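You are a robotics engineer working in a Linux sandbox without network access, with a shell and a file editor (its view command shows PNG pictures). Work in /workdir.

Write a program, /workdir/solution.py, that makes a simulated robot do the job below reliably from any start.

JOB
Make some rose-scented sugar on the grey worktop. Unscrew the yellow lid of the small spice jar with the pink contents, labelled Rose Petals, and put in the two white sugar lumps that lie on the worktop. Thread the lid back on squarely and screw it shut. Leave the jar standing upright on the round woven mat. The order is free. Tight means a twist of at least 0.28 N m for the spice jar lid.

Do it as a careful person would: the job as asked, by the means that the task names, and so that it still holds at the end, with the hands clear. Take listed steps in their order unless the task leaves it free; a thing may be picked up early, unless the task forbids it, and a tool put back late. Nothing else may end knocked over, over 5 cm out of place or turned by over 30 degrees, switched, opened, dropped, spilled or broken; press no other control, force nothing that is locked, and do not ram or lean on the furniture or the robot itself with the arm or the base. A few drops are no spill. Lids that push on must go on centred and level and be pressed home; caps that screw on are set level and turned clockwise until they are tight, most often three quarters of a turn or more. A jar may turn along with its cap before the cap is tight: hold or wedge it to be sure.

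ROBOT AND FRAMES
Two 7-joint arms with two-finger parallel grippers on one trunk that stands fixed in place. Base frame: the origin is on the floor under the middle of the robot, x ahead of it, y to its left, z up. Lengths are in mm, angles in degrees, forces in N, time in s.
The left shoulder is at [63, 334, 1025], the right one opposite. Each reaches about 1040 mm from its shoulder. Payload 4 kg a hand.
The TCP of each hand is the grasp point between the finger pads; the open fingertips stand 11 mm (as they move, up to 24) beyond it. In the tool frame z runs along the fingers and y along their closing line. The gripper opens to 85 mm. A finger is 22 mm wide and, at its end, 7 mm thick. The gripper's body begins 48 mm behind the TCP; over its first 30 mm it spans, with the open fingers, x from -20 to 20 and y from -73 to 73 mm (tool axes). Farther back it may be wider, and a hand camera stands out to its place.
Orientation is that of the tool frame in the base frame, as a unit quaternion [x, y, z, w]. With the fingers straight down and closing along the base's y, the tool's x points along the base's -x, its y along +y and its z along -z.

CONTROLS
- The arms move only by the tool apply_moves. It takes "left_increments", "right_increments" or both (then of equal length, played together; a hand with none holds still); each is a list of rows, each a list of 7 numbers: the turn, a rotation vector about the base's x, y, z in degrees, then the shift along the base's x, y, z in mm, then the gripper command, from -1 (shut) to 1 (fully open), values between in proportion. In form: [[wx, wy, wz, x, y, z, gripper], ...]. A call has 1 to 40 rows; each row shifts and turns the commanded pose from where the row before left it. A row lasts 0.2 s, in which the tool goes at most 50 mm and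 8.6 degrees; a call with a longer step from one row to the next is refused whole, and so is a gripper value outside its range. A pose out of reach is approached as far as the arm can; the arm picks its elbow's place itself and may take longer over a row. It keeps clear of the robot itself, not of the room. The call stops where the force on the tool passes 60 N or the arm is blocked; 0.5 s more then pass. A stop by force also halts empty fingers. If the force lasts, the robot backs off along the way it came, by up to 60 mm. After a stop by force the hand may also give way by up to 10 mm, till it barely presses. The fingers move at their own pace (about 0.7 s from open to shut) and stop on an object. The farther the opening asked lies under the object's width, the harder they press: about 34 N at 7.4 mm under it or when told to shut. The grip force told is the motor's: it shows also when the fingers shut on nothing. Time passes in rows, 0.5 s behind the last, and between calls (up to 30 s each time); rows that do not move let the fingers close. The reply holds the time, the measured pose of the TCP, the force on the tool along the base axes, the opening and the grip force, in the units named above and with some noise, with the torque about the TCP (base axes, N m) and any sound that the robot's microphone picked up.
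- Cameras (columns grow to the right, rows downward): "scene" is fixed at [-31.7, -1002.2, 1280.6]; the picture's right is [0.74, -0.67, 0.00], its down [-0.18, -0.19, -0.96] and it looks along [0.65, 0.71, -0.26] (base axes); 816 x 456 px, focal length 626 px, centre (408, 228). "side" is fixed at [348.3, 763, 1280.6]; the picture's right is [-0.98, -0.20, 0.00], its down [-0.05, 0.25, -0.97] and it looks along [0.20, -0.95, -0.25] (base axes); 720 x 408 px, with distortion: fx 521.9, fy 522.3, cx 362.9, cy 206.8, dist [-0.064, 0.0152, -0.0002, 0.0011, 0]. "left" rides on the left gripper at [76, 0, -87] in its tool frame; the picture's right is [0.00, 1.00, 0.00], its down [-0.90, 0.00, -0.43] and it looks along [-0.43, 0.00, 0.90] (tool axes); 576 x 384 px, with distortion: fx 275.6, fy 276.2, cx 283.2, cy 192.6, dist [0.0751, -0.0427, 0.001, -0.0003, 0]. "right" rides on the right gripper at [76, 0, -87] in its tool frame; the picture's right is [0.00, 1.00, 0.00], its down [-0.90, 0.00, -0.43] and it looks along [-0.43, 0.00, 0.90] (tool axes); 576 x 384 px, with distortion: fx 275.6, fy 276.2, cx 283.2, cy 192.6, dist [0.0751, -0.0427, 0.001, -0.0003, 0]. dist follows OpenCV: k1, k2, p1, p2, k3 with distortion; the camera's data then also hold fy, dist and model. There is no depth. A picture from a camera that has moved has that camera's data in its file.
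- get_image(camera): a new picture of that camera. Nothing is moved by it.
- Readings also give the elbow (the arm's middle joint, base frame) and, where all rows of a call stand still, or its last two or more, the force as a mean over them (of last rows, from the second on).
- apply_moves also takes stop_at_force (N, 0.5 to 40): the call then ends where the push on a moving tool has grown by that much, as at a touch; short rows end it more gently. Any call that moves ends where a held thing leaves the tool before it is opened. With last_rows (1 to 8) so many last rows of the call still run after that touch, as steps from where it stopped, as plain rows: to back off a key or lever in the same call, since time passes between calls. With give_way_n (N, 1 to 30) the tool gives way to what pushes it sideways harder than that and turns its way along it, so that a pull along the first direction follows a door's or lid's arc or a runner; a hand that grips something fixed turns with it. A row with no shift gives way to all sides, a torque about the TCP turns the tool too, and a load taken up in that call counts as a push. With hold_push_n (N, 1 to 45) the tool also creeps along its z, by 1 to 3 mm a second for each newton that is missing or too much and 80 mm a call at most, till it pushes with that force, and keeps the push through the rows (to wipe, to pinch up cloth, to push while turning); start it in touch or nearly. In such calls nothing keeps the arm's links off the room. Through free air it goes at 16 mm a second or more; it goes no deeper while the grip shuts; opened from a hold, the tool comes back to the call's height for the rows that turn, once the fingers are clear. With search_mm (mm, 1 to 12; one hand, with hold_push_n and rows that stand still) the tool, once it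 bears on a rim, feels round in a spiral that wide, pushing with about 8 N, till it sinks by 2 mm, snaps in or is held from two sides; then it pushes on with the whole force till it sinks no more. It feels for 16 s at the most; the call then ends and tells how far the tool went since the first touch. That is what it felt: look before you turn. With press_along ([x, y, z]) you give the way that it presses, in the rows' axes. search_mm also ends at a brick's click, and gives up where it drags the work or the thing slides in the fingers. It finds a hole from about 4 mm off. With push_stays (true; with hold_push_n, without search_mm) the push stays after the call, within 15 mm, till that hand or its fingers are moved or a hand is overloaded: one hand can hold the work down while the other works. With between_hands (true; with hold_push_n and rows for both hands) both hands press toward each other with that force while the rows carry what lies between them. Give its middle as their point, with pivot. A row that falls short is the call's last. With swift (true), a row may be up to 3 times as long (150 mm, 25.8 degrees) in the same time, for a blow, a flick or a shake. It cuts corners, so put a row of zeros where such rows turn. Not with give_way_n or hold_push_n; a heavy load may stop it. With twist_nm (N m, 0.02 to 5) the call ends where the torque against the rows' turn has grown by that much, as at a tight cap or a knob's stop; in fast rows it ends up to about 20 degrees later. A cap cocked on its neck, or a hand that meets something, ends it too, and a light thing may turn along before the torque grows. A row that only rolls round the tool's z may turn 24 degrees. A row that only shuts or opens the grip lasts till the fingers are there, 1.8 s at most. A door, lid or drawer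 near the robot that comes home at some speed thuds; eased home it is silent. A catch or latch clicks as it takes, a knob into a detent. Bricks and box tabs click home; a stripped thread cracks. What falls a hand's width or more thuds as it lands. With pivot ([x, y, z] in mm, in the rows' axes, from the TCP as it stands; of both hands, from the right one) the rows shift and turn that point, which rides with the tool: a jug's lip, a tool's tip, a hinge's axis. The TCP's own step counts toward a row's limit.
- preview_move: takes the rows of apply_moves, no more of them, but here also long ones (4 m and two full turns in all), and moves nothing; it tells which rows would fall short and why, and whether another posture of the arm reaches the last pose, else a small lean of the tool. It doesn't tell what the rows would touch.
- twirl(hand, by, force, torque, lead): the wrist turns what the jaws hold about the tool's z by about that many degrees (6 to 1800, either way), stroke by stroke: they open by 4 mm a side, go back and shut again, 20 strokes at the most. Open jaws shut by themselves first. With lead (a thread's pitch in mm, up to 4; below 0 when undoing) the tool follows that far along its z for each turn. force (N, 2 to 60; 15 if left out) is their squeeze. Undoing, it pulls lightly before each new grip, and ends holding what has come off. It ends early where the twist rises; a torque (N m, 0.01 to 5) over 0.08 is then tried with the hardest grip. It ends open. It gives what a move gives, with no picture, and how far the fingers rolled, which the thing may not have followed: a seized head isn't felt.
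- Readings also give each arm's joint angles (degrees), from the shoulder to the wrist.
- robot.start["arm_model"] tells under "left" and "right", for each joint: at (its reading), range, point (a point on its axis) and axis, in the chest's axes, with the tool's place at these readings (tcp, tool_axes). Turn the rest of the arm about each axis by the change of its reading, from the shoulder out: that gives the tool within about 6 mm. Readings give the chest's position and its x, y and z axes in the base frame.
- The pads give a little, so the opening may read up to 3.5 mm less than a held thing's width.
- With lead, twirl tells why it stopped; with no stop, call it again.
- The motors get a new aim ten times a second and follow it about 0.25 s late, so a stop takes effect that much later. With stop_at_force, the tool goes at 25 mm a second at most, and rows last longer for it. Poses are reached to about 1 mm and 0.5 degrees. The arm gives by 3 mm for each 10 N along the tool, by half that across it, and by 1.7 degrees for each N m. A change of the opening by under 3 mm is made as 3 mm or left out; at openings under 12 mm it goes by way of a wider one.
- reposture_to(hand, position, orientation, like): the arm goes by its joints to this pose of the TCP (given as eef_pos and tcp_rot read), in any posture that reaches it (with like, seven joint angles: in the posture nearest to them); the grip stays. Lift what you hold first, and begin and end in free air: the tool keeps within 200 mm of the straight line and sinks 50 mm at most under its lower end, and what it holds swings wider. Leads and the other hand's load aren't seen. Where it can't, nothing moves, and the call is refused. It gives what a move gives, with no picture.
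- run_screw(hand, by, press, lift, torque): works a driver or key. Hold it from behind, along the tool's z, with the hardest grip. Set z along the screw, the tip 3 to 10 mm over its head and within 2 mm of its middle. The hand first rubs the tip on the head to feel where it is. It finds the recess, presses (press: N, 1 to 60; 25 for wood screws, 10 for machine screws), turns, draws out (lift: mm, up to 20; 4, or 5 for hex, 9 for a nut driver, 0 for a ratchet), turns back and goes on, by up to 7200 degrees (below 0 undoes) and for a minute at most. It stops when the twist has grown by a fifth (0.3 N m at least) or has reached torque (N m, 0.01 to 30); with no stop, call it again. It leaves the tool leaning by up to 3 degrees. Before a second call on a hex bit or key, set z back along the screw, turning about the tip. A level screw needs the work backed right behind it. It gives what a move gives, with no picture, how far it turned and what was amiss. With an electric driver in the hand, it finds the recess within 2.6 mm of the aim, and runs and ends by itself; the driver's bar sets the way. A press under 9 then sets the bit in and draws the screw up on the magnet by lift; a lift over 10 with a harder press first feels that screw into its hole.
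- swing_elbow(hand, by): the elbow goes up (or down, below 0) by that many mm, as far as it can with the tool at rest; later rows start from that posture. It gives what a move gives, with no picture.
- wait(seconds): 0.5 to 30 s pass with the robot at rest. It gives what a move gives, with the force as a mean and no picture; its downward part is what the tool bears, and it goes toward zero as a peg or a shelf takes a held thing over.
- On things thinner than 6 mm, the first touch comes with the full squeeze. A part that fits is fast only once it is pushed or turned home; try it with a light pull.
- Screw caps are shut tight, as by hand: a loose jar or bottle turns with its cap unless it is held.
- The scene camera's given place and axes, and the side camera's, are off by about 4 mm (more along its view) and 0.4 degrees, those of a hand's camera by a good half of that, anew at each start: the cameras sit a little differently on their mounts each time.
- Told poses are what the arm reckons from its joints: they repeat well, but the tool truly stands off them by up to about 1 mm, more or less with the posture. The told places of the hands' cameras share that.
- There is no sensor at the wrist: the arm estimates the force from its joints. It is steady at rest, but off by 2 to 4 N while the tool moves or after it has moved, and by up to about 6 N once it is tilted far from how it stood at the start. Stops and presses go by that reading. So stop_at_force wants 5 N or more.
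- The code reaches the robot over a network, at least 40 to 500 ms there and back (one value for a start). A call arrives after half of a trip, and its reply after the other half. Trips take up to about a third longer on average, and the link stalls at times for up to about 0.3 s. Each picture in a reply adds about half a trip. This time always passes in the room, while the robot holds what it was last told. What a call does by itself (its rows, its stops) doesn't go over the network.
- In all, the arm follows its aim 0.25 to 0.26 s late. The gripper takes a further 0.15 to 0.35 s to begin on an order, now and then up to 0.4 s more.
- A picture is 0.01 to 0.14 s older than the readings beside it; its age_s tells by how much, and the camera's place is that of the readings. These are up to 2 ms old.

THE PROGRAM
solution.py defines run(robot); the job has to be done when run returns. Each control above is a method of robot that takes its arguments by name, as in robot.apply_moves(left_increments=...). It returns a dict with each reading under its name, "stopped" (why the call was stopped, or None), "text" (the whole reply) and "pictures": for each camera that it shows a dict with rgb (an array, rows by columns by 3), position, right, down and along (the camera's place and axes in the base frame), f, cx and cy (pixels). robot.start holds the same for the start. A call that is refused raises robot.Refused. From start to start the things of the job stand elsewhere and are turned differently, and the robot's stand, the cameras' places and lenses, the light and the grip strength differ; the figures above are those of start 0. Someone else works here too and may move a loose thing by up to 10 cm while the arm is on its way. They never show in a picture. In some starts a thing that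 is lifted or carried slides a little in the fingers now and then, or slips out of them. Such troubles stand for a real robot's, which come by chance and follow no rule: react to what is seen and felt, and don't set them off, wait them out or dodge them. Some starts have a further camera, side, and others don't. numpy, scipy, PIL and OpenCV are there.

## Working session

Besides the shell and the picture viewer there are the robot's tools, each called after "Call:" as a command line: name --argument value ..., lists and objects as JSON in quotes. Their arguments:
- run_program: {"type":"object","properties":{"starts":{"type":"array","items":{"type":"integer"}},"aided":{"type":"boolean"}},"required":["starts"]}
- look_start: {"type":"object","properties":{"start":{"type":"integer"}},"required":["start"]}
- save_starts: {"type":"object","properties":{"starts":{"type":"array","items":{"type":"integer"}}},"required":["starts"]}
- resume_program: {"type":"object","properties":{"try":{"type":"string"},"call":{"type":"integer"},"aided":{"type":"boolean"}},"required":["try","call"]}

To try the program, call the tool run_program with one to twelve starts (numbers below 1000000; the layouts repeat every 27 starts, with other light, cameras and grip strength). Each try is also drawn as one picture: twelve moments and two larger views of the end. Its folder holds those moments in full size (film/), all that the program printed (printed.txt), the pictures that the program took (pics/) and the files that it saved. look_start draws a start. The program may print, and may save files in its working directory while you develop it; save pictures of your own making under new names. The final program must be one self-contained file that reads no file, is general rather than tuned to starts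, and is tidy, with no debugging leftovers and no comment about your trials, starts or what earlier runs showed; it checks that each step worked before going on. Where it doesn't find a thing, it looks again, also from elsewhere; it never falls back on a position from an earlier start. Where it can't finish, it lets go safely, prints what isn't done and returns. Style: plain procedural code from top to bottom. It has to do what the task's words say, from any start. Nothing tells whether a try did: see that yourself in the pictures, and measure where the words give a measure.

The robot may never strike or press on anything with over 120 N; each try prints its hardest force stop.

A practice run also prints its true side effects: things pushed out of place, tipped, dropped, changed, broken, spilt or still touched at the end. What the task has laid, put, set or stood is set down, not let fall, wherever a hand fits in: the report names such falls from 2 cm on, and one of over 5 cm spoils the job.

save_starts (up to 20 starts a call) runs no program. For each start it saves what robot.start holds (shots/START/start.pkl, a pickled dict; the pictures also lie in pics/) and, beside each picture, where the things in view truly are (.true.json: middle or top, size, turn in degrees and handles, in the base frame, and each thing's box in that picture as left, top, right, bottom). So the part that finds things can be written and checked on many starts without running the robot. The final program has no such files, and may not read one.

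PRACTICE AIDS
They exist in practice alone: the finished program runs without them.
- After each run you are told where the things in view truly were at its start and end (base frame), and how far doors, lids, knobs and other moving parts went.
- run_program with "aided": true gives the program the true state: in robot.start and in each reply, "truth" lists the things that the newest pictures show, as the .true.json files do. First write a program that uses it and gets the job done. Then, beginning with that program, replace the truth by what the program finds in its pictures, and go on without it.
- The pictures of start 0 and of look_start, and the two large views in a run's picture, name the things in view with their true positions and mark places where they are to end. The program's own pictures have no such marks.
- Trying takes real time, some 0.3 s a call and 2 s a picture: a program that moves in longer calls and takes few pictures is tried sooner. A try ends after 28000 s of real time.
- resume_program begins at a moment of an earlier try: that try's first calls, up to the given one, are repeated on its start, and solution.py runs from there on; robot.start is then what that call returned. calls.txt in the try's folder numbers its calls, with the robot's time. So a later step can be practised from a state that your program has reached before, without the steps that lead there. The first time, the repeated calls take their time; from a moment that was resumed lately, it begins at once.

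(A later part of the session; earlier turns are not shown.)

Call:
run_program --starts '[54,58,61,62,63,64,70,71,72,75,76,77]' --aided true

```text
start 54: the program ran to its end; ended at 342 s after 160 calls; force stops 0; side effects: none; picture: runs/011_start54/film.png
truly, at the start (base frame, mm): spice jar middle [810.0, -601.0, 935.0], turned -163.0 degrees; woven table mat middle [530.0, -119.0, 894.0], turned 103.0 degrees; sugar lump middle [428.0, -522.0, 897.0], turned -101.0 degrees; sugar lump middle [725.0, 120.0, 897.0], turned 35.0 degrees; dishwasher program dial middle [408.0, 90.0, 772.0], turned to 0.0 degrees (shut 0.0, open 240.0); dishwasher power button middle [417.0, 150.0, 766.0], slid to -0.0 (shut 0.0, open 2.0); dishwasher start button middle [417.0, -190.0, 766.0], slid to -0.0 (shut 0.0, open 2.0)
truly, at the end (base frame, mm): spice jar middle [533.0, -122.0, 943.0], turned -119.0 degrees; woven table mat middle [531.0, -120.0, 894.0], turned 103.0 degrees; sugar lump middle [533.0, -121.0, 924.0], turned -65.0 degrees; sugar lump middle [533.0, -121.0, 909.0], turned 41.0 degrees; hanging mug middle [887.0, 509.0, 1317.0], turned -90.0 degrees; spice jar lid middle [890.0, -526.0, 976.0], turned -81.0 degrees; spice jar lid middle [880.0, -376.0, 976.0], turned -69.0 degrees; spice jar middle [890.0, -526.0, 935.0], turned -81.0 degrees; coffee grinder speed dial middle [839.0, -740.0, 986.0], turned to 0.0 degrees (shut 0.0, open 120.0); hanging mug middle [887.0, 649.0, 1317.0], turned -90.0 degrees; spice jar lid middle [533.0, -122.0, 984.0], turned 149.0 degrees; spice jar middle [880.0, -376.0, 935.0], turned -69.0 degrees; cutlery drawer middle [628.0, -443.0, 708.0], slid to 0.0 (shut 0.0, open 368.0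); coffee grinder middle [910.0, -740.0, 1045.0], turned -90.0 degrees
truly, parts that move: dishwasher program dial turns from 0 (shut) to 240 (open) degrees: 0 at the start, 0 to 0 on the way, 0 at the end; dishwasher power button slides from 0 (shut) to 2 (open) mm: -0 at the start, -0 to -0 on the way, -0 at the end; dishwasher start button slides from 0 (shut) to 2 (open) mm: -0 at the start, -0 to -0 on the way, -0 at the end; extractor switch turns from -8 (shut) to 8 (open) degrees: -8 at the start, -8 to -8 on the way, -8 at the end; coffee grinder speed dial turns from 0 (shut) to 120 (open) degrees: 0 at the start, 0 to 0 on the way, 0 at the end; air fryer temperature dial turns from 0 (shut) to 270 (open) degrees: 0 at the start, 0 to 0 on the way, 0 at the end; cutlery drawer slides from 0 (shut) to 368 (open) mm: 0 at the start, 0 to 0 on the way, 0 at the end
The job is done.
t=342

start 58: the program ran to its end; ended at 344 s after 155 calls; force stops 0; side effects: none; picture: runs/011_start58/film.png
truly, at the start (base frame, mm): spice jar middle [973.0, -412.0, 935.0], turned 178.0 degrees; woven table mat middle [625.0, -230.0, 894.0], turned -90.0 degrees; sugar lump middle [431.0, -220.0, 897.0], turned 164.0 degrees; sugar lump middle [615.0, 106.0, 897.0], turned 175.0 degrees; dishwasher program dial middle [408.0, 40.0, 772.0], turned to 0.0 degrees (shut 0.0, open 240.0); dishwasher power button middle [417.0, 100.0, 766.0], slid to -0.0 (shut 0.0, open 2.0)
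truly, at the end (base frame, mm): spice jar middle [623.0, -226.0, 943.0], turned -166.0 degrees; woven table mat middle [627.0, -232.0, 894.0], turned -90.0 degrees; sugar lump middle [622.0, -217.0, 924.0], turned -162.0 degrees; sugar lump middle [623.0, -226.0, 909.0], turned -169.0 degrees; spice jar lid middle [815.0, -480.0, 976.0], turned -69.0 degrees; spice jar lid middle [623.0, -226.0, 984.0], turned 102.0 degrees; spice jar middle [815.0, -480.0, 935.0], turned -69.0 degrees; spice jar lid middle [825.0, -630.0, 976.0], turned -81.0 degrees; spice jar middle [825.0, -630.0, 935.0], turned -81.0 degrees; hanging mug middle [887.0, 459.0, 1317.0], turned -90.0 degrees; hanging mug middle [887.0, 599.0, 1317.0], turned -90.0 degrees; cutlery drawer middle [628.0, -493.0, 708.0], slid to 0.0 (shut 0.0, open 368.0); coffee grinder speed dial middle [839.0, -790.0, 986.0], turned to 0.0 degrees (shut 0.0, open 120.0)
truly, parts that move: dishwasher program dial turns from 0 (shut) to 240 (open) degrees: 0 at the start, 0 to 0 on the way, 0 at the end; dishwasher power button slides from 0 (shut) to 2 (open) mm: -0 at the start, -0 to -0 on the way, -0 at the end; extractor switch turns from -8 (shut) to 8 (open) degrees: -8 at the start, -8 to -8 on the way, -8 at the end; dishwasher start button slides from 0 (shut) to 2 (open) mm: -0 at the start, -0 to -0 on the way, -0 at the end; coffee grinder speed dial turns from 0 (shut) to 120 (open) degrees: 0 at the start, 0 to 0 on the way, 0 at the end; cutlery drawer slides from 0 (shut) to 368 (open) mm: 0 at the start, 0 to 0 on the way, 0 at the end
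The job is done.
t=344

start 61: the program ran to its end; ended at 310 s after 142 calls; force stops 0; side effects: none; picture: runs/011_start61/film.png
truly, at the start (base frame, mm): spice jar middle [774.0, -661.0, 935.0], turned 155.0 degrees; woven table mat middle [691.0, -193.0, 894.0], turned 172.0 degrees; sugar lump middle [766.0, -343.0, 897.0], turned 168.0 degrees; sugar lump middle [643.0, 182.0, 897.0], turned 106.0 degrees; dishwasher program dial middle [408.0, 90.0, 772.0], turned to 0.0 degrees (shut 0.0, open 240.0); dishwasher power button middle [417.0, 150.0, 766.0], slid to -0.0 (shut 0.0, open 2.0); dishwasher start button middle [417.0, -190.0, 766.0], slid to -0.0 (shut 0.0, open 2.0)
truly, at the end (base frame, mm): spice jar middle [658.0, -205.0, 943.0], turned -169.0 degrees; woven table mat middle [691.0, -195.0, 894.0], turned 172.0 degrees; sugar lump middle [654.0, -204.0, 909.0], turned -167.0 degrees; sugar lump middle [659.0, -205.0, 924.0], turned 101.0 degrees; spice jar lid middle [658.0, -205.0, 984.0], turned 100.0 degrees; hanging mug middle [887.0, 649.0, 1317.0], turned -90.0 degrees; coffee grinder speed dial middle [839.0, -740.0, 986.0], turned to 0.0 degrees (shut 0.0, open 120.0); cutlery drawer middle [628.0, -443.0, 708.0], slid to 0.0 (shut 0.0, open 368.0); spice jar lid middle [951.0, -430.0, 976.0], turned -69.0 degrees
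truly, parts that move: dishwasher program dial turns from 0 (shut) to 240 (open) degrees: 0 at the start, 0 to 0 on the way, 0 at the end; dishwasher power button slides from 0 (shut) to 2 (open) mm: -0 at the start, -0 to -0 on the way, -0 at the end; dishwasher start button slides from 0 (shut) to 2 (open) mm: -0 at the start, -0 to -0 on the way, -0 at the end; extractor switch turns from -8 (shut) to 8 (open) degrees: -8 at the start, -8 to -8 on the way, -8 at the end; coffee grinder speed dial turns from 0 (shut) to 120 (open) degrees: 0 at the start, 0 to 0 on the way, 0 at the end; air fryer basket slides from 0 (shut) to 195 (open) mm: 0 at the start, 0 to 0 on the way, 0 at the end; cutlery drawer slides from 0 (shut) to 368 (open) mm: 0 at the start, 0 to 0 on the way, 0 at the end
The job is done.
t=310

start 62: the program ran to its end; ended at 334 s after 154 calls; force stops 0; side effects: none; picture: runs/011_start62/film.png
truly, at the start (base frame, mm): spice jar middle [803.0, -618.0, 935.0], turned -72.0 degrees; woven table mat middle [551.0, 11.0, 894.0], turned 89.0 degrees; sugar lump middle [741.0, -289.0, 897.0], turned 154.0 degrees; sugar lump middle [755.0, 105.0, 897.0], turned -169.0 degrees; dishwasher program dial middle [458.0, 40.0, 772.0], turned to 0.0 degrees (shut 0.0, open 240.0); dishwasher power button middle [467.0, 100.0, 766.0], slid to -0.0 (shut 0.0, open 2.0)
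truly, at the end (base frame, mm): spice jar middle [570.0, 38.0, 943.0], turned -10.0 degrees; woven table mat middle [553.0, 12.0, 894.0], turned 89.0 degrees; sugar lump middle [566.0, 36.0, 909.0], turned -149.0 degrees; sugar lump middle [563.0, 35.0, 924.0], turned 153.0 degrees; hanging mug middle [937.0, 459.0, 1317.0], turned -90.0 degrees; spice jar lid middle [940.0, -466.0, 976.0], turned -81.0 degrees
truly, parts that move: dishwasher program dial turns from 0 (shut) to 240 (open) degrees: 0 at the start, 0 to 0 on the way, 0 at the end; dishwasher power button slides from 0 (shut) to 2 (open) mm: -0 at the start, -0 to -0 on the way, -0 at the end; dishwasher start button slides from 0 (shut) to 2 (open) mm: -0 at the start, -0 to -0 on the way, -0 at the end; coffee grinder speed dial turns from 0 (shut) to 120 (open) degrees: 0 at the start, 0 to 0 on the way, 0 at the end; extractor switch turns from -8 (shut) to 8 (open) degrees: -8 at the start, -8 to -8 on the way, -8 at the end; cutlery drawer slides from 0 (shut) to 368 (open) mm: 0 at the start, 0 to 0 on the way, 0 at the end; air fryer temperature dial turns from 0 (shut) to 270 (open) degrees: 0 at the start, 0 to 0 on the way, 0 at the end; air fryer basket slides from 0 (shut) to 195 (open) mm: 0 at the start, 0 to 0 on the way, 0 at the end
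The job is done.
t=334

start 63: the program ran to its end; ended at 256 s after 118 calls; force stops 0; side effects: spice tipped; picture: runs/011_start63/film.png
truly, at the start (base frame, mm): spice jar middle [941.0, -538.0, 935.0], turned 162.0 degrees; woven table mat middle [627.0, 29.0, 894.0], turned 13.0 degrees; sugar lump middle [575.0, -134.0, 897.0], turned -118.0 degrees; sugar lump middle [620.0, 225.0, 897.0], turned 176.0 degrees; dishwasher program dial middle [408.0, 90.0, 772.0], turned to 0.0 degrees (shut 0.0, open 240.0); dishwasher power button middle [417.0, 150.0, 766.0], slid to -0.0 (shut 0.0, open 2.0); dishwasher start button middle [417.0, -190.0, 766.0], slid to -0.0 (shut 0.0, open 2.0)
truly, at the end (base frame, mm): spice jar middle [627.0, -6.0, 923.0], turned -157.0 degrees; woven table mat middle [627.0, 30.0, 894.0], turned 13.0 degrees; sugar lump middle [546.0, 272.0, 897.0], turned -97.0 degrees; sugar lump middle [618.0, 200.0, 897.0], turned 167.0 degrees; hanging mug middle [887.0, 509.0, 1317.0], turned -90.0 degrees; spice jar lid middle [530.0, 184.0, 897.0], turned 40.0 degrees; spice jar lid middle [890.0, -395.0, 976.0], turned -81.0 degrees; coffee grinder speed dial middle [839.0, -740.0, 986.0], turned to 0.0 degrees (shut 0.0, open 120.0); spice jar middle [890.0, -395.0, 935.0], turned -81.0 degrees; cutlery drawer middle [628.0, -443.0, 708.0], slid to 0.0 (shut 0.0, open 368.0); coffee grinder middle [910.0, -740.0, 1045.0], turned -90.0 degrees
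truly, parts that move: dishwasher program dial turns from 0 (shut) to 240 (open) degrees: 0 at the start, 0 to 0 on the way, 0 at the end; dishwasher power button slides from 0 (shut) to 2 (open) mm: -0 at the start, -0 to -0 on the way, -0 at the end; dishwasher start button slides from 0 (shut) to 2 (open) mm: -0 at the start, -0 to -0 on the way, -0 at the end; extractor switch turns from -8 (shut) to 8 (open) degrees: -8 at the start, -8 to -8 on the way, -8 at the end; coffee grinder speed dial turns from 0 (shut) to 120 (open) degrees: 0 at the start, 0 to 0 on the way, 0 at the end; cutlery drawer slides from 0 (shut) to 368 (open) mm: 0 at the start, 0 to 0 on the way, 0 at the end
Stopped: the jar or the mat is nowhere to be seen.
Not done: put both lumps in; screw the lid tight; leave the jar on the mat.
t=256

start 64: the program ran to its end; ended at 341 s after 164 calls; force stops 0; side effects: none; picture: runs/011_start64/film.png
truly, at the start (base frame, mm): spice jar middle [919.0, 184.0, 935.0], turned 134.0 degrees; woven table mat middle [593.0, 480.0, 894.0], turned -45.0 degrees; sugar lump middle [644.0, 292.0, 897.0], turned -27.0 degrees; sugar lump middle [413.0, 423.0, 897.0], turned -66.0 degrees; dishwasher start button middle [429.0, 302.0, 766.0], slid to -0.0 (shut 0.0, open 2.0)
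truly, at the end (base frame, mm): spice jar middle [574.0, 454.0, 943.0], turned 161.0 degrees; woven table mat middle [593.0, 482.0, 894.0], turned -45.0 degrees; sugar lump middle [573.0, 455.0, 909.0], turned 6.0 degrees; sugar lump middle [413.0, 423.0, 897.0], turned -66.0 degrees; spice jar lid middle [574.0, 454.0, 984.0], turned 67.0 degrees; tissue box middle [756.0, 614.0, 926.0], turned -40.0 degrees
truly, parts that move: dishwasher start button slides from 0 (shut) to 2 (open) mm: -0 at the start, -0 to -0 on the way, -0 at the end; extractor switch turns from -8 (shut) to 8 (open) degrees: -8 at the start, -8 to -8 on the way, -8 at the end; dishwasher program dial turns from 0 (shut) to 240 (open) degrees: 0 at the start, 0 to 0 on the way, 0 at the end; coffee grinder speed dial turns from 0 (shut) to 120 (open) degrees: 0 at the start, 0 to 0 on the way, 0 at the end; cutlery drawer slides from 0 (shut) to 368 (open) mm: 0 at the start, 0 to 0 on the way, 0 at the end; air fryer temperature dial turns from 0 (shut) to 270 (open) degrees: 0 at the start, 0 to 0 on the way, 0 at the end; air fryer basket slides from 0 (shut) to 195 (open) mm: 0 at the start, 0 to 0 on the way, 0 at the end
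Not done: put both lumps in.
t=341

start 70: the program ran to its end; ended at 319 s after 157 calls; force stops 0; side effects: none; picture: runs/011_start70/film.png
truly, at the start (base frame, mm): spice jar middle [767.0, -533.0, 935.0], turned -113.0 degrees; woven table mat middle [692.0, -190.0, 894.0], turned 80.0 degrees; sugar lump middle [699.0, -544.0, 897.0], turned 119.0 degrees; sugar lump middle [654.0, 157.0, 897.0], turned 65.0 degrees; dishwasher program dial middle [458.0, 90.0, 772.0], turned to 0.0 degrees (shut 0.0, open 240.0); dishwasher power button middle [467.0, 150.0, 766.0], slid to -0.0 (shut 0.0, open 2.0); dishwasher start button middle [467.0, -190.0, 766.0], slid to -0.0 (shut 0.0, open 2.0)
truly, at the end (base frame, mm): spice jar middle [659.0, -202.0, 943.0], turned -86.0 degrees; woven table mat middle [694.0, -191.0, 894.0], turned 80.0 degrees; sugar lump middle [656.0, -194.0, 924.0], turned -168.0 degrees; sugar lump middle [659.0, -200.0, 909.0], turned 11.0 degrees; spice jar lid middle [659.0, -202.0, 984.0], turned -178.0 degrees; hanging mug middle [937.0, 509.0, 1317.0], turned -90.0 degrees; coffee grinder speed dial middle [889.0, -740.0, 986.0], turned to 0.0 degrees (shut 0.0, open 120.0)
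truly, parts that move: dishwasher program dial turns from 0 (shut) to 240 (open) degrees: 0 at the start, 0 to 0 on the way, 0 at the end; dishwasher power button slides from 0 (shut) to 2 (open) mm: -0 at the start, -0 to -0 on the way, -0 at the end; dishwasher start button slides from 0 (shut) to 2 (open) mm: -0 at the start, -0 to -0 on the way, -0 at the end; coffee grinder speed dial turns from 0 (shut) to 120 (open) degrees: 0 at the start, 0 to 0 on the way, 0 at the end; cutlery drawer slides from 0 (shut) to 368 (open) mm: 0 at the start, 0 to 0 on the way, 0 at the end; extractor switch turns from -8 (shut) to 8 (open) degrees: -8 at the start, -8 to -8 on the way, -8 at the end; serving tool drawer slides from 0 (shut) to 368 (open) mm: 0 at the start, 0 to 0 on the way, 0 at the end
The job is done.
t=319

start 71: the program ran to its end; ended at 308 s after 142 calls; force stops 0; side effects: none; picture: runs/011_start71/film.png
truly, at the start (base frame, mm): spice jar middle [771.0, -734.0, 935.0], turned 0.0 degrees; woven table mat middle [531.0, -108.0, 894.0], turned 121.0 degrees; sugar lump middle [570.0, -408.0, 897.0], turned 165.0 degrees; sugar lump middle [485.0, 136.0, 897.0], turned 13.0 degrees; dishwasher program dial middle [408.0, 90.0, 772.0], turned to 0.0 degrees (shut 0.0, open 240.0); dishwasher start button middle [417.0, -190.0, 766.0], slid to -0.0 (shut 0.0, open 2.0)
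truly, at the end (base frame, mm): spice jar middle [535.0, -107.0, 943.0], turned 54.0 degrees; woven table mat middle [532.0, -110.0, 894.0], turned 121.0 degrees; sugar lump middle [534.0, -107.0, 909.0], turned -159.0 degrees; sugar lump middle [534.0, -107.0, 924.0], turned 25.0 degrees; spice jar lid middle [798.0, -430.0, 976.0], turned -69.0 degrees; spice jar lid middle [808.0, -580.0, 976.0], turned -81.0 degrees; spice jar middle [798.0, -430.0, 935.0], turned -69.0 degrees; spice jar middle [808.0, -580.0, 935.0], turned -81.0 degrees; coffee grinder speed dial middle [839.0, -740.0, 986.0], turned to 0.0 degrees (shut 0.0, open 120.0); spice jar lid middle [535.0, -107.0, 984.0], turned -38.0 degrees; cutlery drawer middle [628.0, -443.0, 708.0], slid to 0.0 (shut 0.0, open 368.0); coffee grinder middle [910.0, -740.0, 1045.0], turned -90.0 degrees
truly, parts that move: dishwasher program dial turns from 0 (shut) to 240 (open) degrees: 0 at the start, 0 to 0 on the way, 0 at the end; dishwasher start button slides from 0 (shut) to 2 (open) mm: -0 at the start, -0 to -0 on the way, -0 at the end; extractor switch turns from -8 (shut) to 8 (open) degrees: -8 at the start, -8 to -8 on the way, -8 at the end; coffee grinder speed dial turns from 0 (shut) to 120 (open) degrees: 0 at the start, 0 to 0 on the way, 0 at the end; air fryer temperature dial turns from 0 (shut) to 270 (open) degrees: 0 at the start, 0 to 0 on the way, 0 at the end; air fryer basket slides from 0 (shut) to 195 (open) mm: 0 at the start, 0 to 0 on the way, 0 at the end; cutlery drawer slides from 0 (shut) to 368 (open) mm: 0 at the start, 0 to 0 on the way, 0 at the end; serving tool drawer slides from 0 (shut) to 368 (open) mm: 0 at the start, 0 to 0 on the way, 0 at the end
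The job is done.
t=308

start 72: the program ran to its end; ended at 450 s after 200 calls; force stops 0; side effects: none; picture: runs/011_start72/film.png
truly, at the start (base frame, mm): spice jar middle [704.0, -437.0, 935.0], turned -132.0 degrees; woven table mat middle [711.0, 28.0, 894.0], turned 0.0 degrees; sugar lump middle [721.0, -177.0, 897.0], turned -91.0 degrees; sugar lump middle [502.0, 143.0, 897.0], turned 165.0 degrees; spice jar lid middle [704.0, -437.0, 976.0], turned -132.0 degrees; dishwasher program dial middle [408.0, 90.0, 772.0], turned to 0.0 degrees (shut 0.0, open 240.0); dishwasher power button middle [417.0, 150.0, 766.0], slid to -0.0 (shut 0.0, open 2.0); dishwasher start button middle [417.0, -190.0, 766.0], slid to -0.0 (shut 0.0, open 2.0)
truly, at the end (base frame, mm): spice jar middle [710.0, 29.0, 943.0], turned -87.0 degrees; woven table mat middle [711.0, 28.0, 894.0], turned 0.0 degrees; sugar lump middle [701.0, 28.0, 924.0], turned -56.0 degrees; sugar lump middle [707.0, 27.0, 909.0], turned 143.0 degrees; coffee grinder speed dial middle [839.0, -740.0, 986.0], turned to 0.0 degrees (shut 0.0, open 120.0); hanging mug middle [887.0, 649.0, 1317.0], turned -90.0 degrees; spice jar lid middle [927.0, -430.0, 976.0], turned -69.0 degrees; spice jar lid middle [937.0, -580.0, 976.0], turned -81.0 degrees; cutlery drawer middle [628.0, -443.0, 708.0], slid to 0.0 (shut 0.0, open 368.0); spice jar middle [927.0, -430.0, 935.0], turned -69.0 degrees; coffee grinder middle [910.0, -740.0, 1045.0], turned -90.0 degrees
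truly, parts that move: dishwasher program dial turns from 0 (shut) to 240 (open) degrees: 0 at the start, 0 to 0 on the way, 0 at the end; dishwasher power button slides from 0 (shut) to 2 (open) mm: -0 at the start, -0 to -0 on the way, -0 at the end; dishwasher start button slides from 0 (shut) to 2 (open) mm: -0 at the start, -0 to -0 on the way, -0 at the end; extractor switch turns from -8 (shut) to 8 (open) degrees: -8 at the start, -8 to -8 on the way, -8 at the end; coffee grinder speed dial turns from 0 (shut) to 120 (open) degrees: 0 at the start, 0 to 0 on the way, 0 at the end; cutlery drawer slides from 0 (shut) to 368 (open) mm: 0 at the start, 0 to 0 on the way, 0 at the end
The job is done.
t=450

start 75: the program ran to its end; ended at 369 s after 144 calls; force stops 0; side effects: none; picture: runs/011_start75/film.png
truly, at the start (base frame, mm): spice jar middle [886.0, -340.0, 935.0], turned -29.0 degrees; woven table mat middle [640.0, -11.0, 894.0], turned -56.0 degrees; sugar lump middle [731.0, -212.0, 897.0], turned -57.0 degrees; sugar lump middle [789.0, 312.0, 897.0], turned -110.0 degrees; dishwasher program dial middle [508.0, 190.0, 772.0], turned to 0.0 degrees (shut 0.0, open 240.0); dishwasher start button middle [517.0, -90.0, 766.0], slid to -0.0 (shut 0.0, open 2.0)
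truly, at the end (base frame, mm): spice jar middle [603.0, -29.0, 943.0], turned 1.0 degrees; woven table mat middle [641.0, -11.0, 894.0], turned -56.0 degrees; sugar lump middle [603.0, -34.0, 926.0], turned 129.0 degrees; sugar lump middle [601.0, -28.0, 909.0], turned -121.0 degrees; coffee grinder speed dial middle [939.0, -640.0, 986.0], turned to 0.0 degrees (shut 0.0, open 120.0)
truly, parts that move: dishwasher program dial turns from 0 (shut) to 240 (open) degrees: 0 at the start, 0 to 0 on the way, 0 at the end; dishwasher start button slides from 0 (shut) to 2 (open) mm: -0 at the start, -0 to -0 on the way, -0 at the end; dishwasher power button slides from 0 (shut) to 2 (open) mm: -0 at the start, -0 to -0 on the way, -0 at the end; extractor switch turns from -8 (shut) to 8 (open) degrees: -8 at the start, -8 to -8 on the way, -8 at the end; coffee grinder speed dial turns from 0 (shut) to 120 (open) degrees: 0 at the start, 0 to 0 on the way, 0 at the end; cutlery drawer slides from 0 (shut) to 368 (open) mm: 0 at the start, 0 to 0 on the way, 0 at the end
The job is done.
t=369

start 76: the program ran to its end; ended at 328 s after 144 calls; force stops 0; side effects: none; picture: runs/011_start76/film.png
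truly, at the start (base frame, mm): spice jar middle [956.0, -413.0, 935.0], turned -5.0 degrees; woven table mat middle [690.0, -221.0, 894.0], turned -90.0 degrees; sugar lump middle [531.0, -437.0, 897.0], turned -92.0 degrees; sugar lump middle [750.0, -7.0, 897.0], turned 67.0 degrees
truly, at the end (base frame, mm): spice jar middle [653.0, -225.0, 943.0], turned 3.0 degrees; woven table mat middle [691.0, -223.0, 894.0], turned -90.0 degrees; sugar lump middle [652.0, -226.0, 909.0], turned -88.0 degrees; sugar lump middle [650.0, -229.0, 924.0], turned 6.0 degrees; spice jar lid middle [653.0, -225.0, 984.0], turned -82.0 degrees; spice jar lid middle [880.0, -471.0, 976.0], turned -69.0 degrees; hanging mug middle [887.0, 509.0, 1317.0], turned -90.0 degrees; spice jar middle [880.0, -471.0, 935.0], turned -69.0 degrees; spice jar lid middle [890.0, -621.0, 976.0], turned -81.0 degrees; coffee grinder speed dial middle [839.0, -740.0, 986.0], turned to 0.0 degrees (shut 0.0, open 120.0); hanging mug middle [887.0, 649.0, 1317.0], turned -90.0 degrees; spice jar middle [890.0, -621.0, 935.0], turned -81.0 degrees; cutlery drawer middle [628.0, -443.0, 708.0], slid to 0.0 (shut 0.0, open 368.0); coffee grinder middle [910.0, -740.0, 1045.0], turned -90.0 degrees
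truly, parts that move: extractor switch turns from -8 (shut) to 8 (open) degrees: -8 at the start, -8 to -8 on the way, -8 at the end; dishwasher power button slides from 0 (shut) to 2 (open) mm: -0 at the start, -0 to -0 on the way, -0 at the end; dishwasher program dial turns from 0 (shut) to 240 (open) degrees: 0 at the start, 0 to 0 on the way, 0 at the end; dishwasher start button slides from 0 (shut) to 2 (open) mm: -0 at the start, -0 to -0 on the way, -0 at the end; coffee grinder speed dial turns from 0 (shut) to 120 (open) degrees: 0 at the start, 0 to 0 on the way, 0 at the end; cutlery drawer slides from 0 (shut) to 368 (open) mm: 0 at the start, 0 to 0 on the way, 0 at the end
The job is done.
t=328

start 77: the program ran to its end; ended at 330 s after 162 calls; force stops 0; side effects: none; picture: runs/011_start77/film.png
truly, at the start (base frame, mm): spice jar middle [958.0, -261.0, 935.0], turned 116.0 degrees; woven table mat middle [644.0, 117.0, 894.0], turned 152.0 degrees; sugar lump middle [759.0, -142.0, 897.0], turned 153.0 degrees; sugar lump middle [455.0, -130.0, 897.0], turned 102.0 degrees; dishwasher program dial middle [408.0, 90.0, 772.0], turned to 0.0 degrees (shut 0.0, open 240.0); dishwasher power button middle [417.0, 150.0, 766.0], slid to -0.0 (shut 0.0, open 2.0)
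truly, at the end (base frame, mm): spice jar middle [612.0, 131.0, 943.0], turned 152.0 degrees; woven table mat middle [649.0, 121.0, 894.0], turned 151.0 degrees; sugar lump middle [610.0, 131.0, 909.0], turned 138.0 degrees; sugar lump middle [607.0, 127.0, 924.0], turned 162.0 degrees; spice jar lid middle [537.0, 260.0, 897.0], turned -17.0 degrees; hanging mug middle [887.0, 509.0, 1317.0], turned -90.0 degrees; spice jar lid middle [890.0, -449.0, 976.0], turned -81.0 degrees; spice jar middle [890.0, -449.0, 935.0], turned -81.0 degrees; hanging mug middle [887.0, 649.0, 1317.0], turned -90.0 degrees; spice jar lid middle [880.0, -299.0, 976.0], turned -69.0 degrees; spice jar middle [880.0, -299.0, 935.0], turned -69.0 degrees; coffee grinder middle [910.0, -740.0, 1045.0], turned -90.0 degrees
truly, parts that move: dishwasher program dial turns from 0 (shut) to 240 (open) degrees: 0 at the start, 0 to 0 on the way, 0 at the end; dishwasher power button slides from 0 (shut) to 2 (open) mm: -0 at the start, -0 to -0 on the way, -0 at the end; extractor switch turns from -8 (shut) to 8 (open) degrees: -8 at the start, -8 to -8 on the way, -8 at the end
Stopped: the lid cannot be made out from close by.
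Not done: screw the lid tight; leave the jar on the mat.
t=330
```

```bash
cd /workdir; ls; ls runs | tail -20; wc -l dev/main.py; sed -n 1,330p dev/main.py
```

```text
dev
pics
runs
shots
solution.py
start0
009_start22
009_start23
009_start4
009_start5
009_start9
010_start13
010_start2
010_start5
011_start54
011_start58
011_start61
011_start62
011_start63
011_start64
011_start70
011_start71
011_start72
011_start75
011_start76
011_start77
968 dev/main.py
"""Rose-scented sugar: open the Rose Petals jar, put two lumps in, shut it, leave it on the mat.

A place is [x, y, z] in the base frame; the place of a thing is the middle of its underside.
A pose is [x, y, z, yaw, tilt]: the TCP, the heading of the hand and its lean from straight down.
"""
import cv2
import numpy as np
from scipy import ndimage
from scipy.spatial.transform import Rotation

# Sizes of the worktop and the things on it (mm).
WORKTOP = 890.0
MAT_RADIUS, MAT_HEIGHT = 112.0, 8.0
JAR_RADIUS, RIM_HEIGHT, SHUT_HEIGHT = 24.0, 90.0, 93.0
LID_RADIUS, LID_HEIGHT = 21.0, 15.0
LUMP_HALF, LUMP_HEIGHT = 8.6, 15.0
THREAD_LEAD, THREAD_RISE = 4.0, 3.0
TIGHT_NM = 0.45

# The yellow walls of each thing: radius (below 0 for an inner wall), top, height.
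YELLOW_WALLS = {
    "shut jar": [(LID_RADIUS, SHUT_HEIGHT, 19.0)],
    "open jar": [(LID_RADIUS, 76.0, 2.0), (-18.0, 76.0, 2.0)],
    "lid": [(LID_RADIUS, LID_HEIGHT, LID_HEIGHT)],
}

# The robot. Poses are those of the left hand; the right one mirrors them.
SHOULDERS = {"left": np.array([60.0, 330.0, 1025.0]), "right": np.array([60.0, -330.0, 1025.0])}
OTHER = {"left": "right", "right": "left"}
WRIST_TO_TCP, WRIST_REACH = 310.0, 718.0
OPEN = 85.0
TOUCH_N = 7.0
CLEAR_HEIGHT = WORKTOP + 150
VIEWS = [[600, 380, 1230, 8, 55], [440, 255, 1180, -4, 36], [520, 130, 1220, -22, 46],
         [400, 150, 1180, -25, 30], [520, 560, 1220, 25, 45], [380, 560, 1180, 30, 28]]
HAND_CORNERS = np.array([[x, side * y, z] for side in (-1, 1) for xs, y, z in (
    ((-11, 11), 28, 20), ((-20, 20), 45, -15), ((-20, 20), 62, -40), ((-38, 38), 40, -70),
    ((-58, 97), 25, -80)) for x in xs], float)

UP = np.array([0.0, 0.0, 1.0])
CELL = 4.0
GRID = np.stack(np.meshgrid(np.arange(150, 1250, CELL), np.arange(-1000, 1000, CELL), [WORKTOP],
                            indexing="ij"), -1)[:, :, 0]

ROBOT = {}  # the robot, its last readings, the openings asked for and the cameras' mounts
SCENE = {}  # where things were last seen, and how far the job has come


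# ---------------------------------------------------------------- geometry

def heading(degrees):
    angle = np.radians(degrees)
    return np.stack([np.cos(angle), np.sin(angle), 0 * angle], -1)


def apart(a, b):
    """Level distance between places."""
    return np.linalg.norm(a[..., :2] - b[..., :2], axis=-1)


def bearing(hand, place):
    x, y = place[:2] - SHOULDERS[hand][:2]
    return np.degrees(np.arctan2(y, x))


def rotation_of(pose):
    return Rotation.from_euler("ZYX", [pose[3], -pose[4], 180], degrees=True)


def aim(place, ahead, yaw, tilt):
    """The pose that has the place on the tool's axis, so far ahead of the TCP."""
    axis = np.sin(np.radians(tilt)) * heading(yaw) - np.cos(np.radians(tilt)) * UP
    return np.array([*(place - ahead * axis), yaw, tilt])


def backed(pose, by):
    return aim(pose[:3], by, *pose[3:])


def raised(pose, by):
    return pose + [0, 0, by, 0, 0]


def mirrored(hand, pose):
    return np.array(pose, float) * (1 if hand == "left" else np.array([1, -1, 1, -1, 1]))


def in_reach(hand, pose):
    return np.linalg.norm(backed(pose, WRIST_TO_TCP)[:3] - SHOULDERS[hand]) < WRIST_REACH


def most_upright(hand, place, ahead, least_tilt=0):
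    """Aim at the place from the shoulder's side, leaning no more than the reach asks for."""
    for tilt in np.arange(least_tilt, 62, 2):
        pose = aim(place, ahead, bearing(hand, place), tilt)
        if in_reach(hand, pose):
            break
    return pose


def nearest_hand(place):
    return min(SHOULDERS, key=lambda hand: apart(SHOULDERS[hand], place))


def grounded(place):
    """The point of the worktop or the mat that lies under the place."""
    on_mat = SCENE["mat"] is not None and apart(place, SCENE["mat"]) < MAT_RADIUS
    return np.array([place[0], place[1], WORKTOP + MAT_HEIGHT * on_mat])


def read_map(name, places):
    cells = (places[..., :2] - GRID[0, 0, :2]) / CELL
    return ndimage.map_coordinates(SCENE[name], np.moveaxis(cells, -1, 0), order=1)


# ---------------------------------------------------------------- moving

def command(control, **arguments):
    ROBOT["readings"] = getattr(ROBOT["robot"], control)(**arguments)
    return ROBOT["readings"]


def reading(hand, name):
    return np.array(ROBOT["readings"][f"{hand}_{name}"], float)


def tcp(hand):
    return reading(hand, "eef_pos"), Rotation.from_quat(reading(hand, "tcp_rot"))


def tilt_of(hand):
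    return np.degrees(np.arccos(np.clip(-tcp(hand)[1].apply(UP)[2], -1, 1)))


def shift_by(hand, shift, turn=(0, 0, 0), opening=None, speed=240, **options):
    """Go along a straight line, easing in and out. False if the robot stopped on the way."""
    if opening is not None:
        ROBOT["opening"][hand] = opening
    grip = 2 * ROBOT["opening"][hand] / OPEN - 1
    count = int(max(np.linalg.norm(shift) / (0.2 * speed), np.linalg.norm(turn) / 8.4)) + 1
    shares = [1] if count == 1 else [1 / 3, 2 / 3] + [1] * (count - 2) + [2 / 3, 1 / 3]
    step = np.array([*turn, *shift]) / count
    rows = [[*(share * step).tolist(), float(grip)] for share in shares + [0]]
    for first in range(0, len(rows), 40):
        increments = {f"{hand}_increments": rows[first:first + 40]}
        if command("apply_moves", **increments, **options)["stopped"]:
            return False
    return True


def way_to(hand, pose):
    position, rotation = tcp(hand)
    return pose[:3] - position, (rotation_of(pose) * rotation.inv()).as_rotvec(degrees=True)


def move(hand, pose, **options):
    """Go straight to the pose, and tell whether the hand got there."""
    shift_by(hand, *way_to(hand, pose), **options)
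    return all(np.linalg.norm(rest) < 4 for rest in way_to(hand, pose))


def creep(hand, pose):
    """Go slowly to the pose, stopping at a touch, and take out what error remains."""
    if not move(hand, pose, stop_at_force=TOUCH_N):
        return False
    if not ROBOT["readings"]["stopped"] and np.linalg.norm(way_to(hand, pose)[0]) > 0.6:
        move(hand, pose)
    return True


def reposture(hand, pose):
    """Go to the pose with the elbow up and the wrist in the middle of its range."""
    inward = -mirrored(hand, pose)[3]
    command("reposture_to", hand=hand, position=pose[:3].tolist(),
            orientation=rotation_of(pose).as_quat().tolist(),
            like=[float(inward), 15, 0, 100, 0, float(65 - pose[4]), 0])


def travel(hand, pose, opening=OPEN):
    """Bring an empty hand to a pose in free air; by its joints where the wrist must bend over."""
    if (tilt_of(hand) > 65) != (pose[4] > 65):
        reposture(hand, raised(pose, max(0, CLEAR_HEIGHT + 60 - pose[2])))
    if not move(hand, pose, opening=opening):
        shift_by(hand, max(0, CLEAR_HEIGHT + 60 - tcp(hand)[0][2]) * UP)
        reposture(hand, rest_pose(hand))
        if not move(hand, pose):
            raise RuntimeError(f"the {hand} hand cannot get to {np.round(pose[:3])}")


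def rest_pose(hand):
    """A pose high up to the side, away from the jar."""
    for yaw in (20, 35, 50, 65):
        pose = mirrored(hand, [*(SHOULDERS["left"] + 510 * heading(yaw) + 115 * UP), yaw, 15])
        if SCENE["jar"] is None or apart(pose, SCENE["jar"]) > 240:
            break
    return pose


def rest(hand):
    if np.linalg.norm(way_to(hand, rest_pose(hand))[0]) > 10:
        travel(hand, rest_pose(hand))


def set_fingers(hand, opening):
    shift_by(hand, np.zeros(3), opening=opening)


def holds(hand, width):
    return abs(reading(hand, "width") - width) < 4.5


def let_go(hand, opening):
    """Open the fingers and draw the hand up, clear of all that stands on the worktop."""
    set_fingers(hand, opening)
    position, rotation = tcp(hand)
    rise = max(CLEAR_HEIGHT - position[2], 20)
    shift_by(hand, rise * (UP - 0.6 * rotation.apply(UP) * [1, 1, 0]), speed=150)


def put_down(hand, gap):
    """Lower what the hand carries by about the gap, until it stands, and let go of it."""
    if gap > 30:
        shift_by(hand, (20 - gap) * UP, speed=150)
    shift_by(hand, -(min(gap, 30) + 6) * UP, stop_at_force=TOUCH_N)
    let_go(hand, min(OPEN, reading(hand, "width") + 22))


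# ---------------------------------------------------------------- pictures

def project(camera, places):
    rays = places - camera["position"]
    depth = np.maximum(rays @ camera["along"], 1e-3)
    x, y = rays @ camera["right"] / depth, rays @ camera["down"] / depth
    k1, k2, p1, p2, k3 = camera.get("dist", np.zeros(5))
    r2 = np.minimum(x * x + y * y, 2.0)
    gain = 1 + r2 * (k1 + r2 * (k2 + r2 * k3))
    u = x * (gain + 2 * p1 * y) + p2 * (r2 + 2 * x * x)
    v = y * (gain + 2 * p2 * x) + p1 * (r2 + 2 * y * y)
    pixels = np.stack([u * camera["f"] + camera["cx"],
                       v * camera.get("fy", camera["f"]) + camera["cy"]], -1)
    return np.where(r2[..., None] < 2.0, pixels, -99.0)


def sample(image, pixels):
    return ndimage.map_coordinates(image, [pixels[..., 1], pixels[..., 0]], order=1, cval=np.nan)


def seen_at(camera, layer, places):
    """A layer of the picture, read at a two-dimensional array of places."""
    pixels = project(camera, places).astype(np.float32)
    return cv2.remap(camera[layer].astype(np.float32), pixels, None, cv2.INTER_LINEAR)


def patch(middle, reach, height):
    """A level square of places, 2 mm apart."""
    steps = np.arange(-reach, reach, 2.0)
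    return middle + np.stack(np.meshgrid(steps, steps, [height], indexing="ij"), -1)[:, :, 0]


def ring_mask(outer, inner=-1):
    size = int(outer)
    radius = np.hypot(*np.mgrid[-size:size + 1, -size:size + 1])
    return (radius <= outer) & (radius > inner)


def mean_within(image, outer, inner=-1):
    mask = ring_mask(outer, inner)
    return cv2.filter2D(image, -1, mask / mask.sum())


def peaks(score, least):
    """The cells of the highest local maxima."""
    cells = np.argwhere((score == ndimage.maximum_filter(score, 11)) & (score > least))
    return sorted(map(tuple, cells), key=lambda cell: -score[cell])[:8]


def fit_outline(camera, layer, points, outward, span, slack=0.0):
    """Shift an outline, within the span, to where the layer falls off across it.

    Returns the shift and the fall at each point.
    """
    normals = project(camera, points + outward) - project(camera, points)
    scale = np.linalg.norm(normals, axis=-1, keepdims=True) + 1e-6
    shift, span = np.zeros(3), np.array(span, float)
    while span.max() > 0.25:
        axes = [np.linspace(-half, half, 9 if half else 1) for half in span]
        shifts = shift + np.stack(np.meshgrid(*axes), -1).reshape(-1, 3)
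        pixels = project(camera, points + shifts[:, None])
        across = normals / scale * max(1.0, np.median(scale) * max(slack, span.max() / 4))
        falls = np.nan_to_num(sample(camera[layer], pixels - across)
                              - sample(camera[layer], pixels + across))
        best = np.argmax(np.sqrt(np.maximum(falls, 0) + 0.01).sum(1))
        shift, span = shifts[best], span / 2.5
    return shift, falls[best]


def mount_of(hand, picture):
    """The hand's camera in the tool frame, as the robot tells it."""
    position, rotation = tcp(hand)
    mount = dict(picture, position=picture["position"] - position, error=np.zeros(3))
    for name in ("position", "right", "down", "along"):
        mount[name] = rotation.inv().apply(np.array(mount[name]))
    mount["dark"] = 1 - picture["rgb"].mean(2) / 255
    return mount


def calibrate(mount, rgb):
    """Find how far the camera sits off its told place, from the outline of the open pads."""
    mount["dark"] = np.minimum(mount["dark"], 1 - rgb.mean(2) / 255)
    points, outward = [], []
    for side in (-1, 1):
        y = side * OPEN / 2
        points += [[x, y, 11.5] for x in np.linspace(-5, 6, 10)]
        points += [[-11, y, z] for z in np.linspace(-23, -1, 10)]
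        points += [[8.7, y + side * out, 11.5] for out in np.linspace(1, 5, 10)]
        outward += [[0, -side, 0]] * 20 + [[1, 0, 0]] * 10
    mount["error"], _ = fit_outline(mount, "dark", np.array(points), np.array(outward), (8, 8, 8))


def colour_layers(rgb):
    """Sort the pixels by colour, taking the worktop's grey as white."""
    rgb = rgb.astype(np.float32) + 2
    grey = rgb.mean(2)
    tint = np.ptp(rgb, axis=2) / grey
    bright = grey >= np.median(grey)
    plain = bright & (tint <= max(0.3, np.percentile(tint[bright], 5)))
    rgb = cv2.GaussianBlur(rgb / np.median(rgb[plain], axis=0), (0, 0), 0.7)
    grey = rgb.mean(2)
    hue, tint, value = np.moveaxis(cv2.cvtColor(rgb, cv2.COLOR_RGB2HSV), 2, 0)
    smooth = ndimage.gaussian_gradient_magnitude(np.log(grey), 1.0) < 0.028
```

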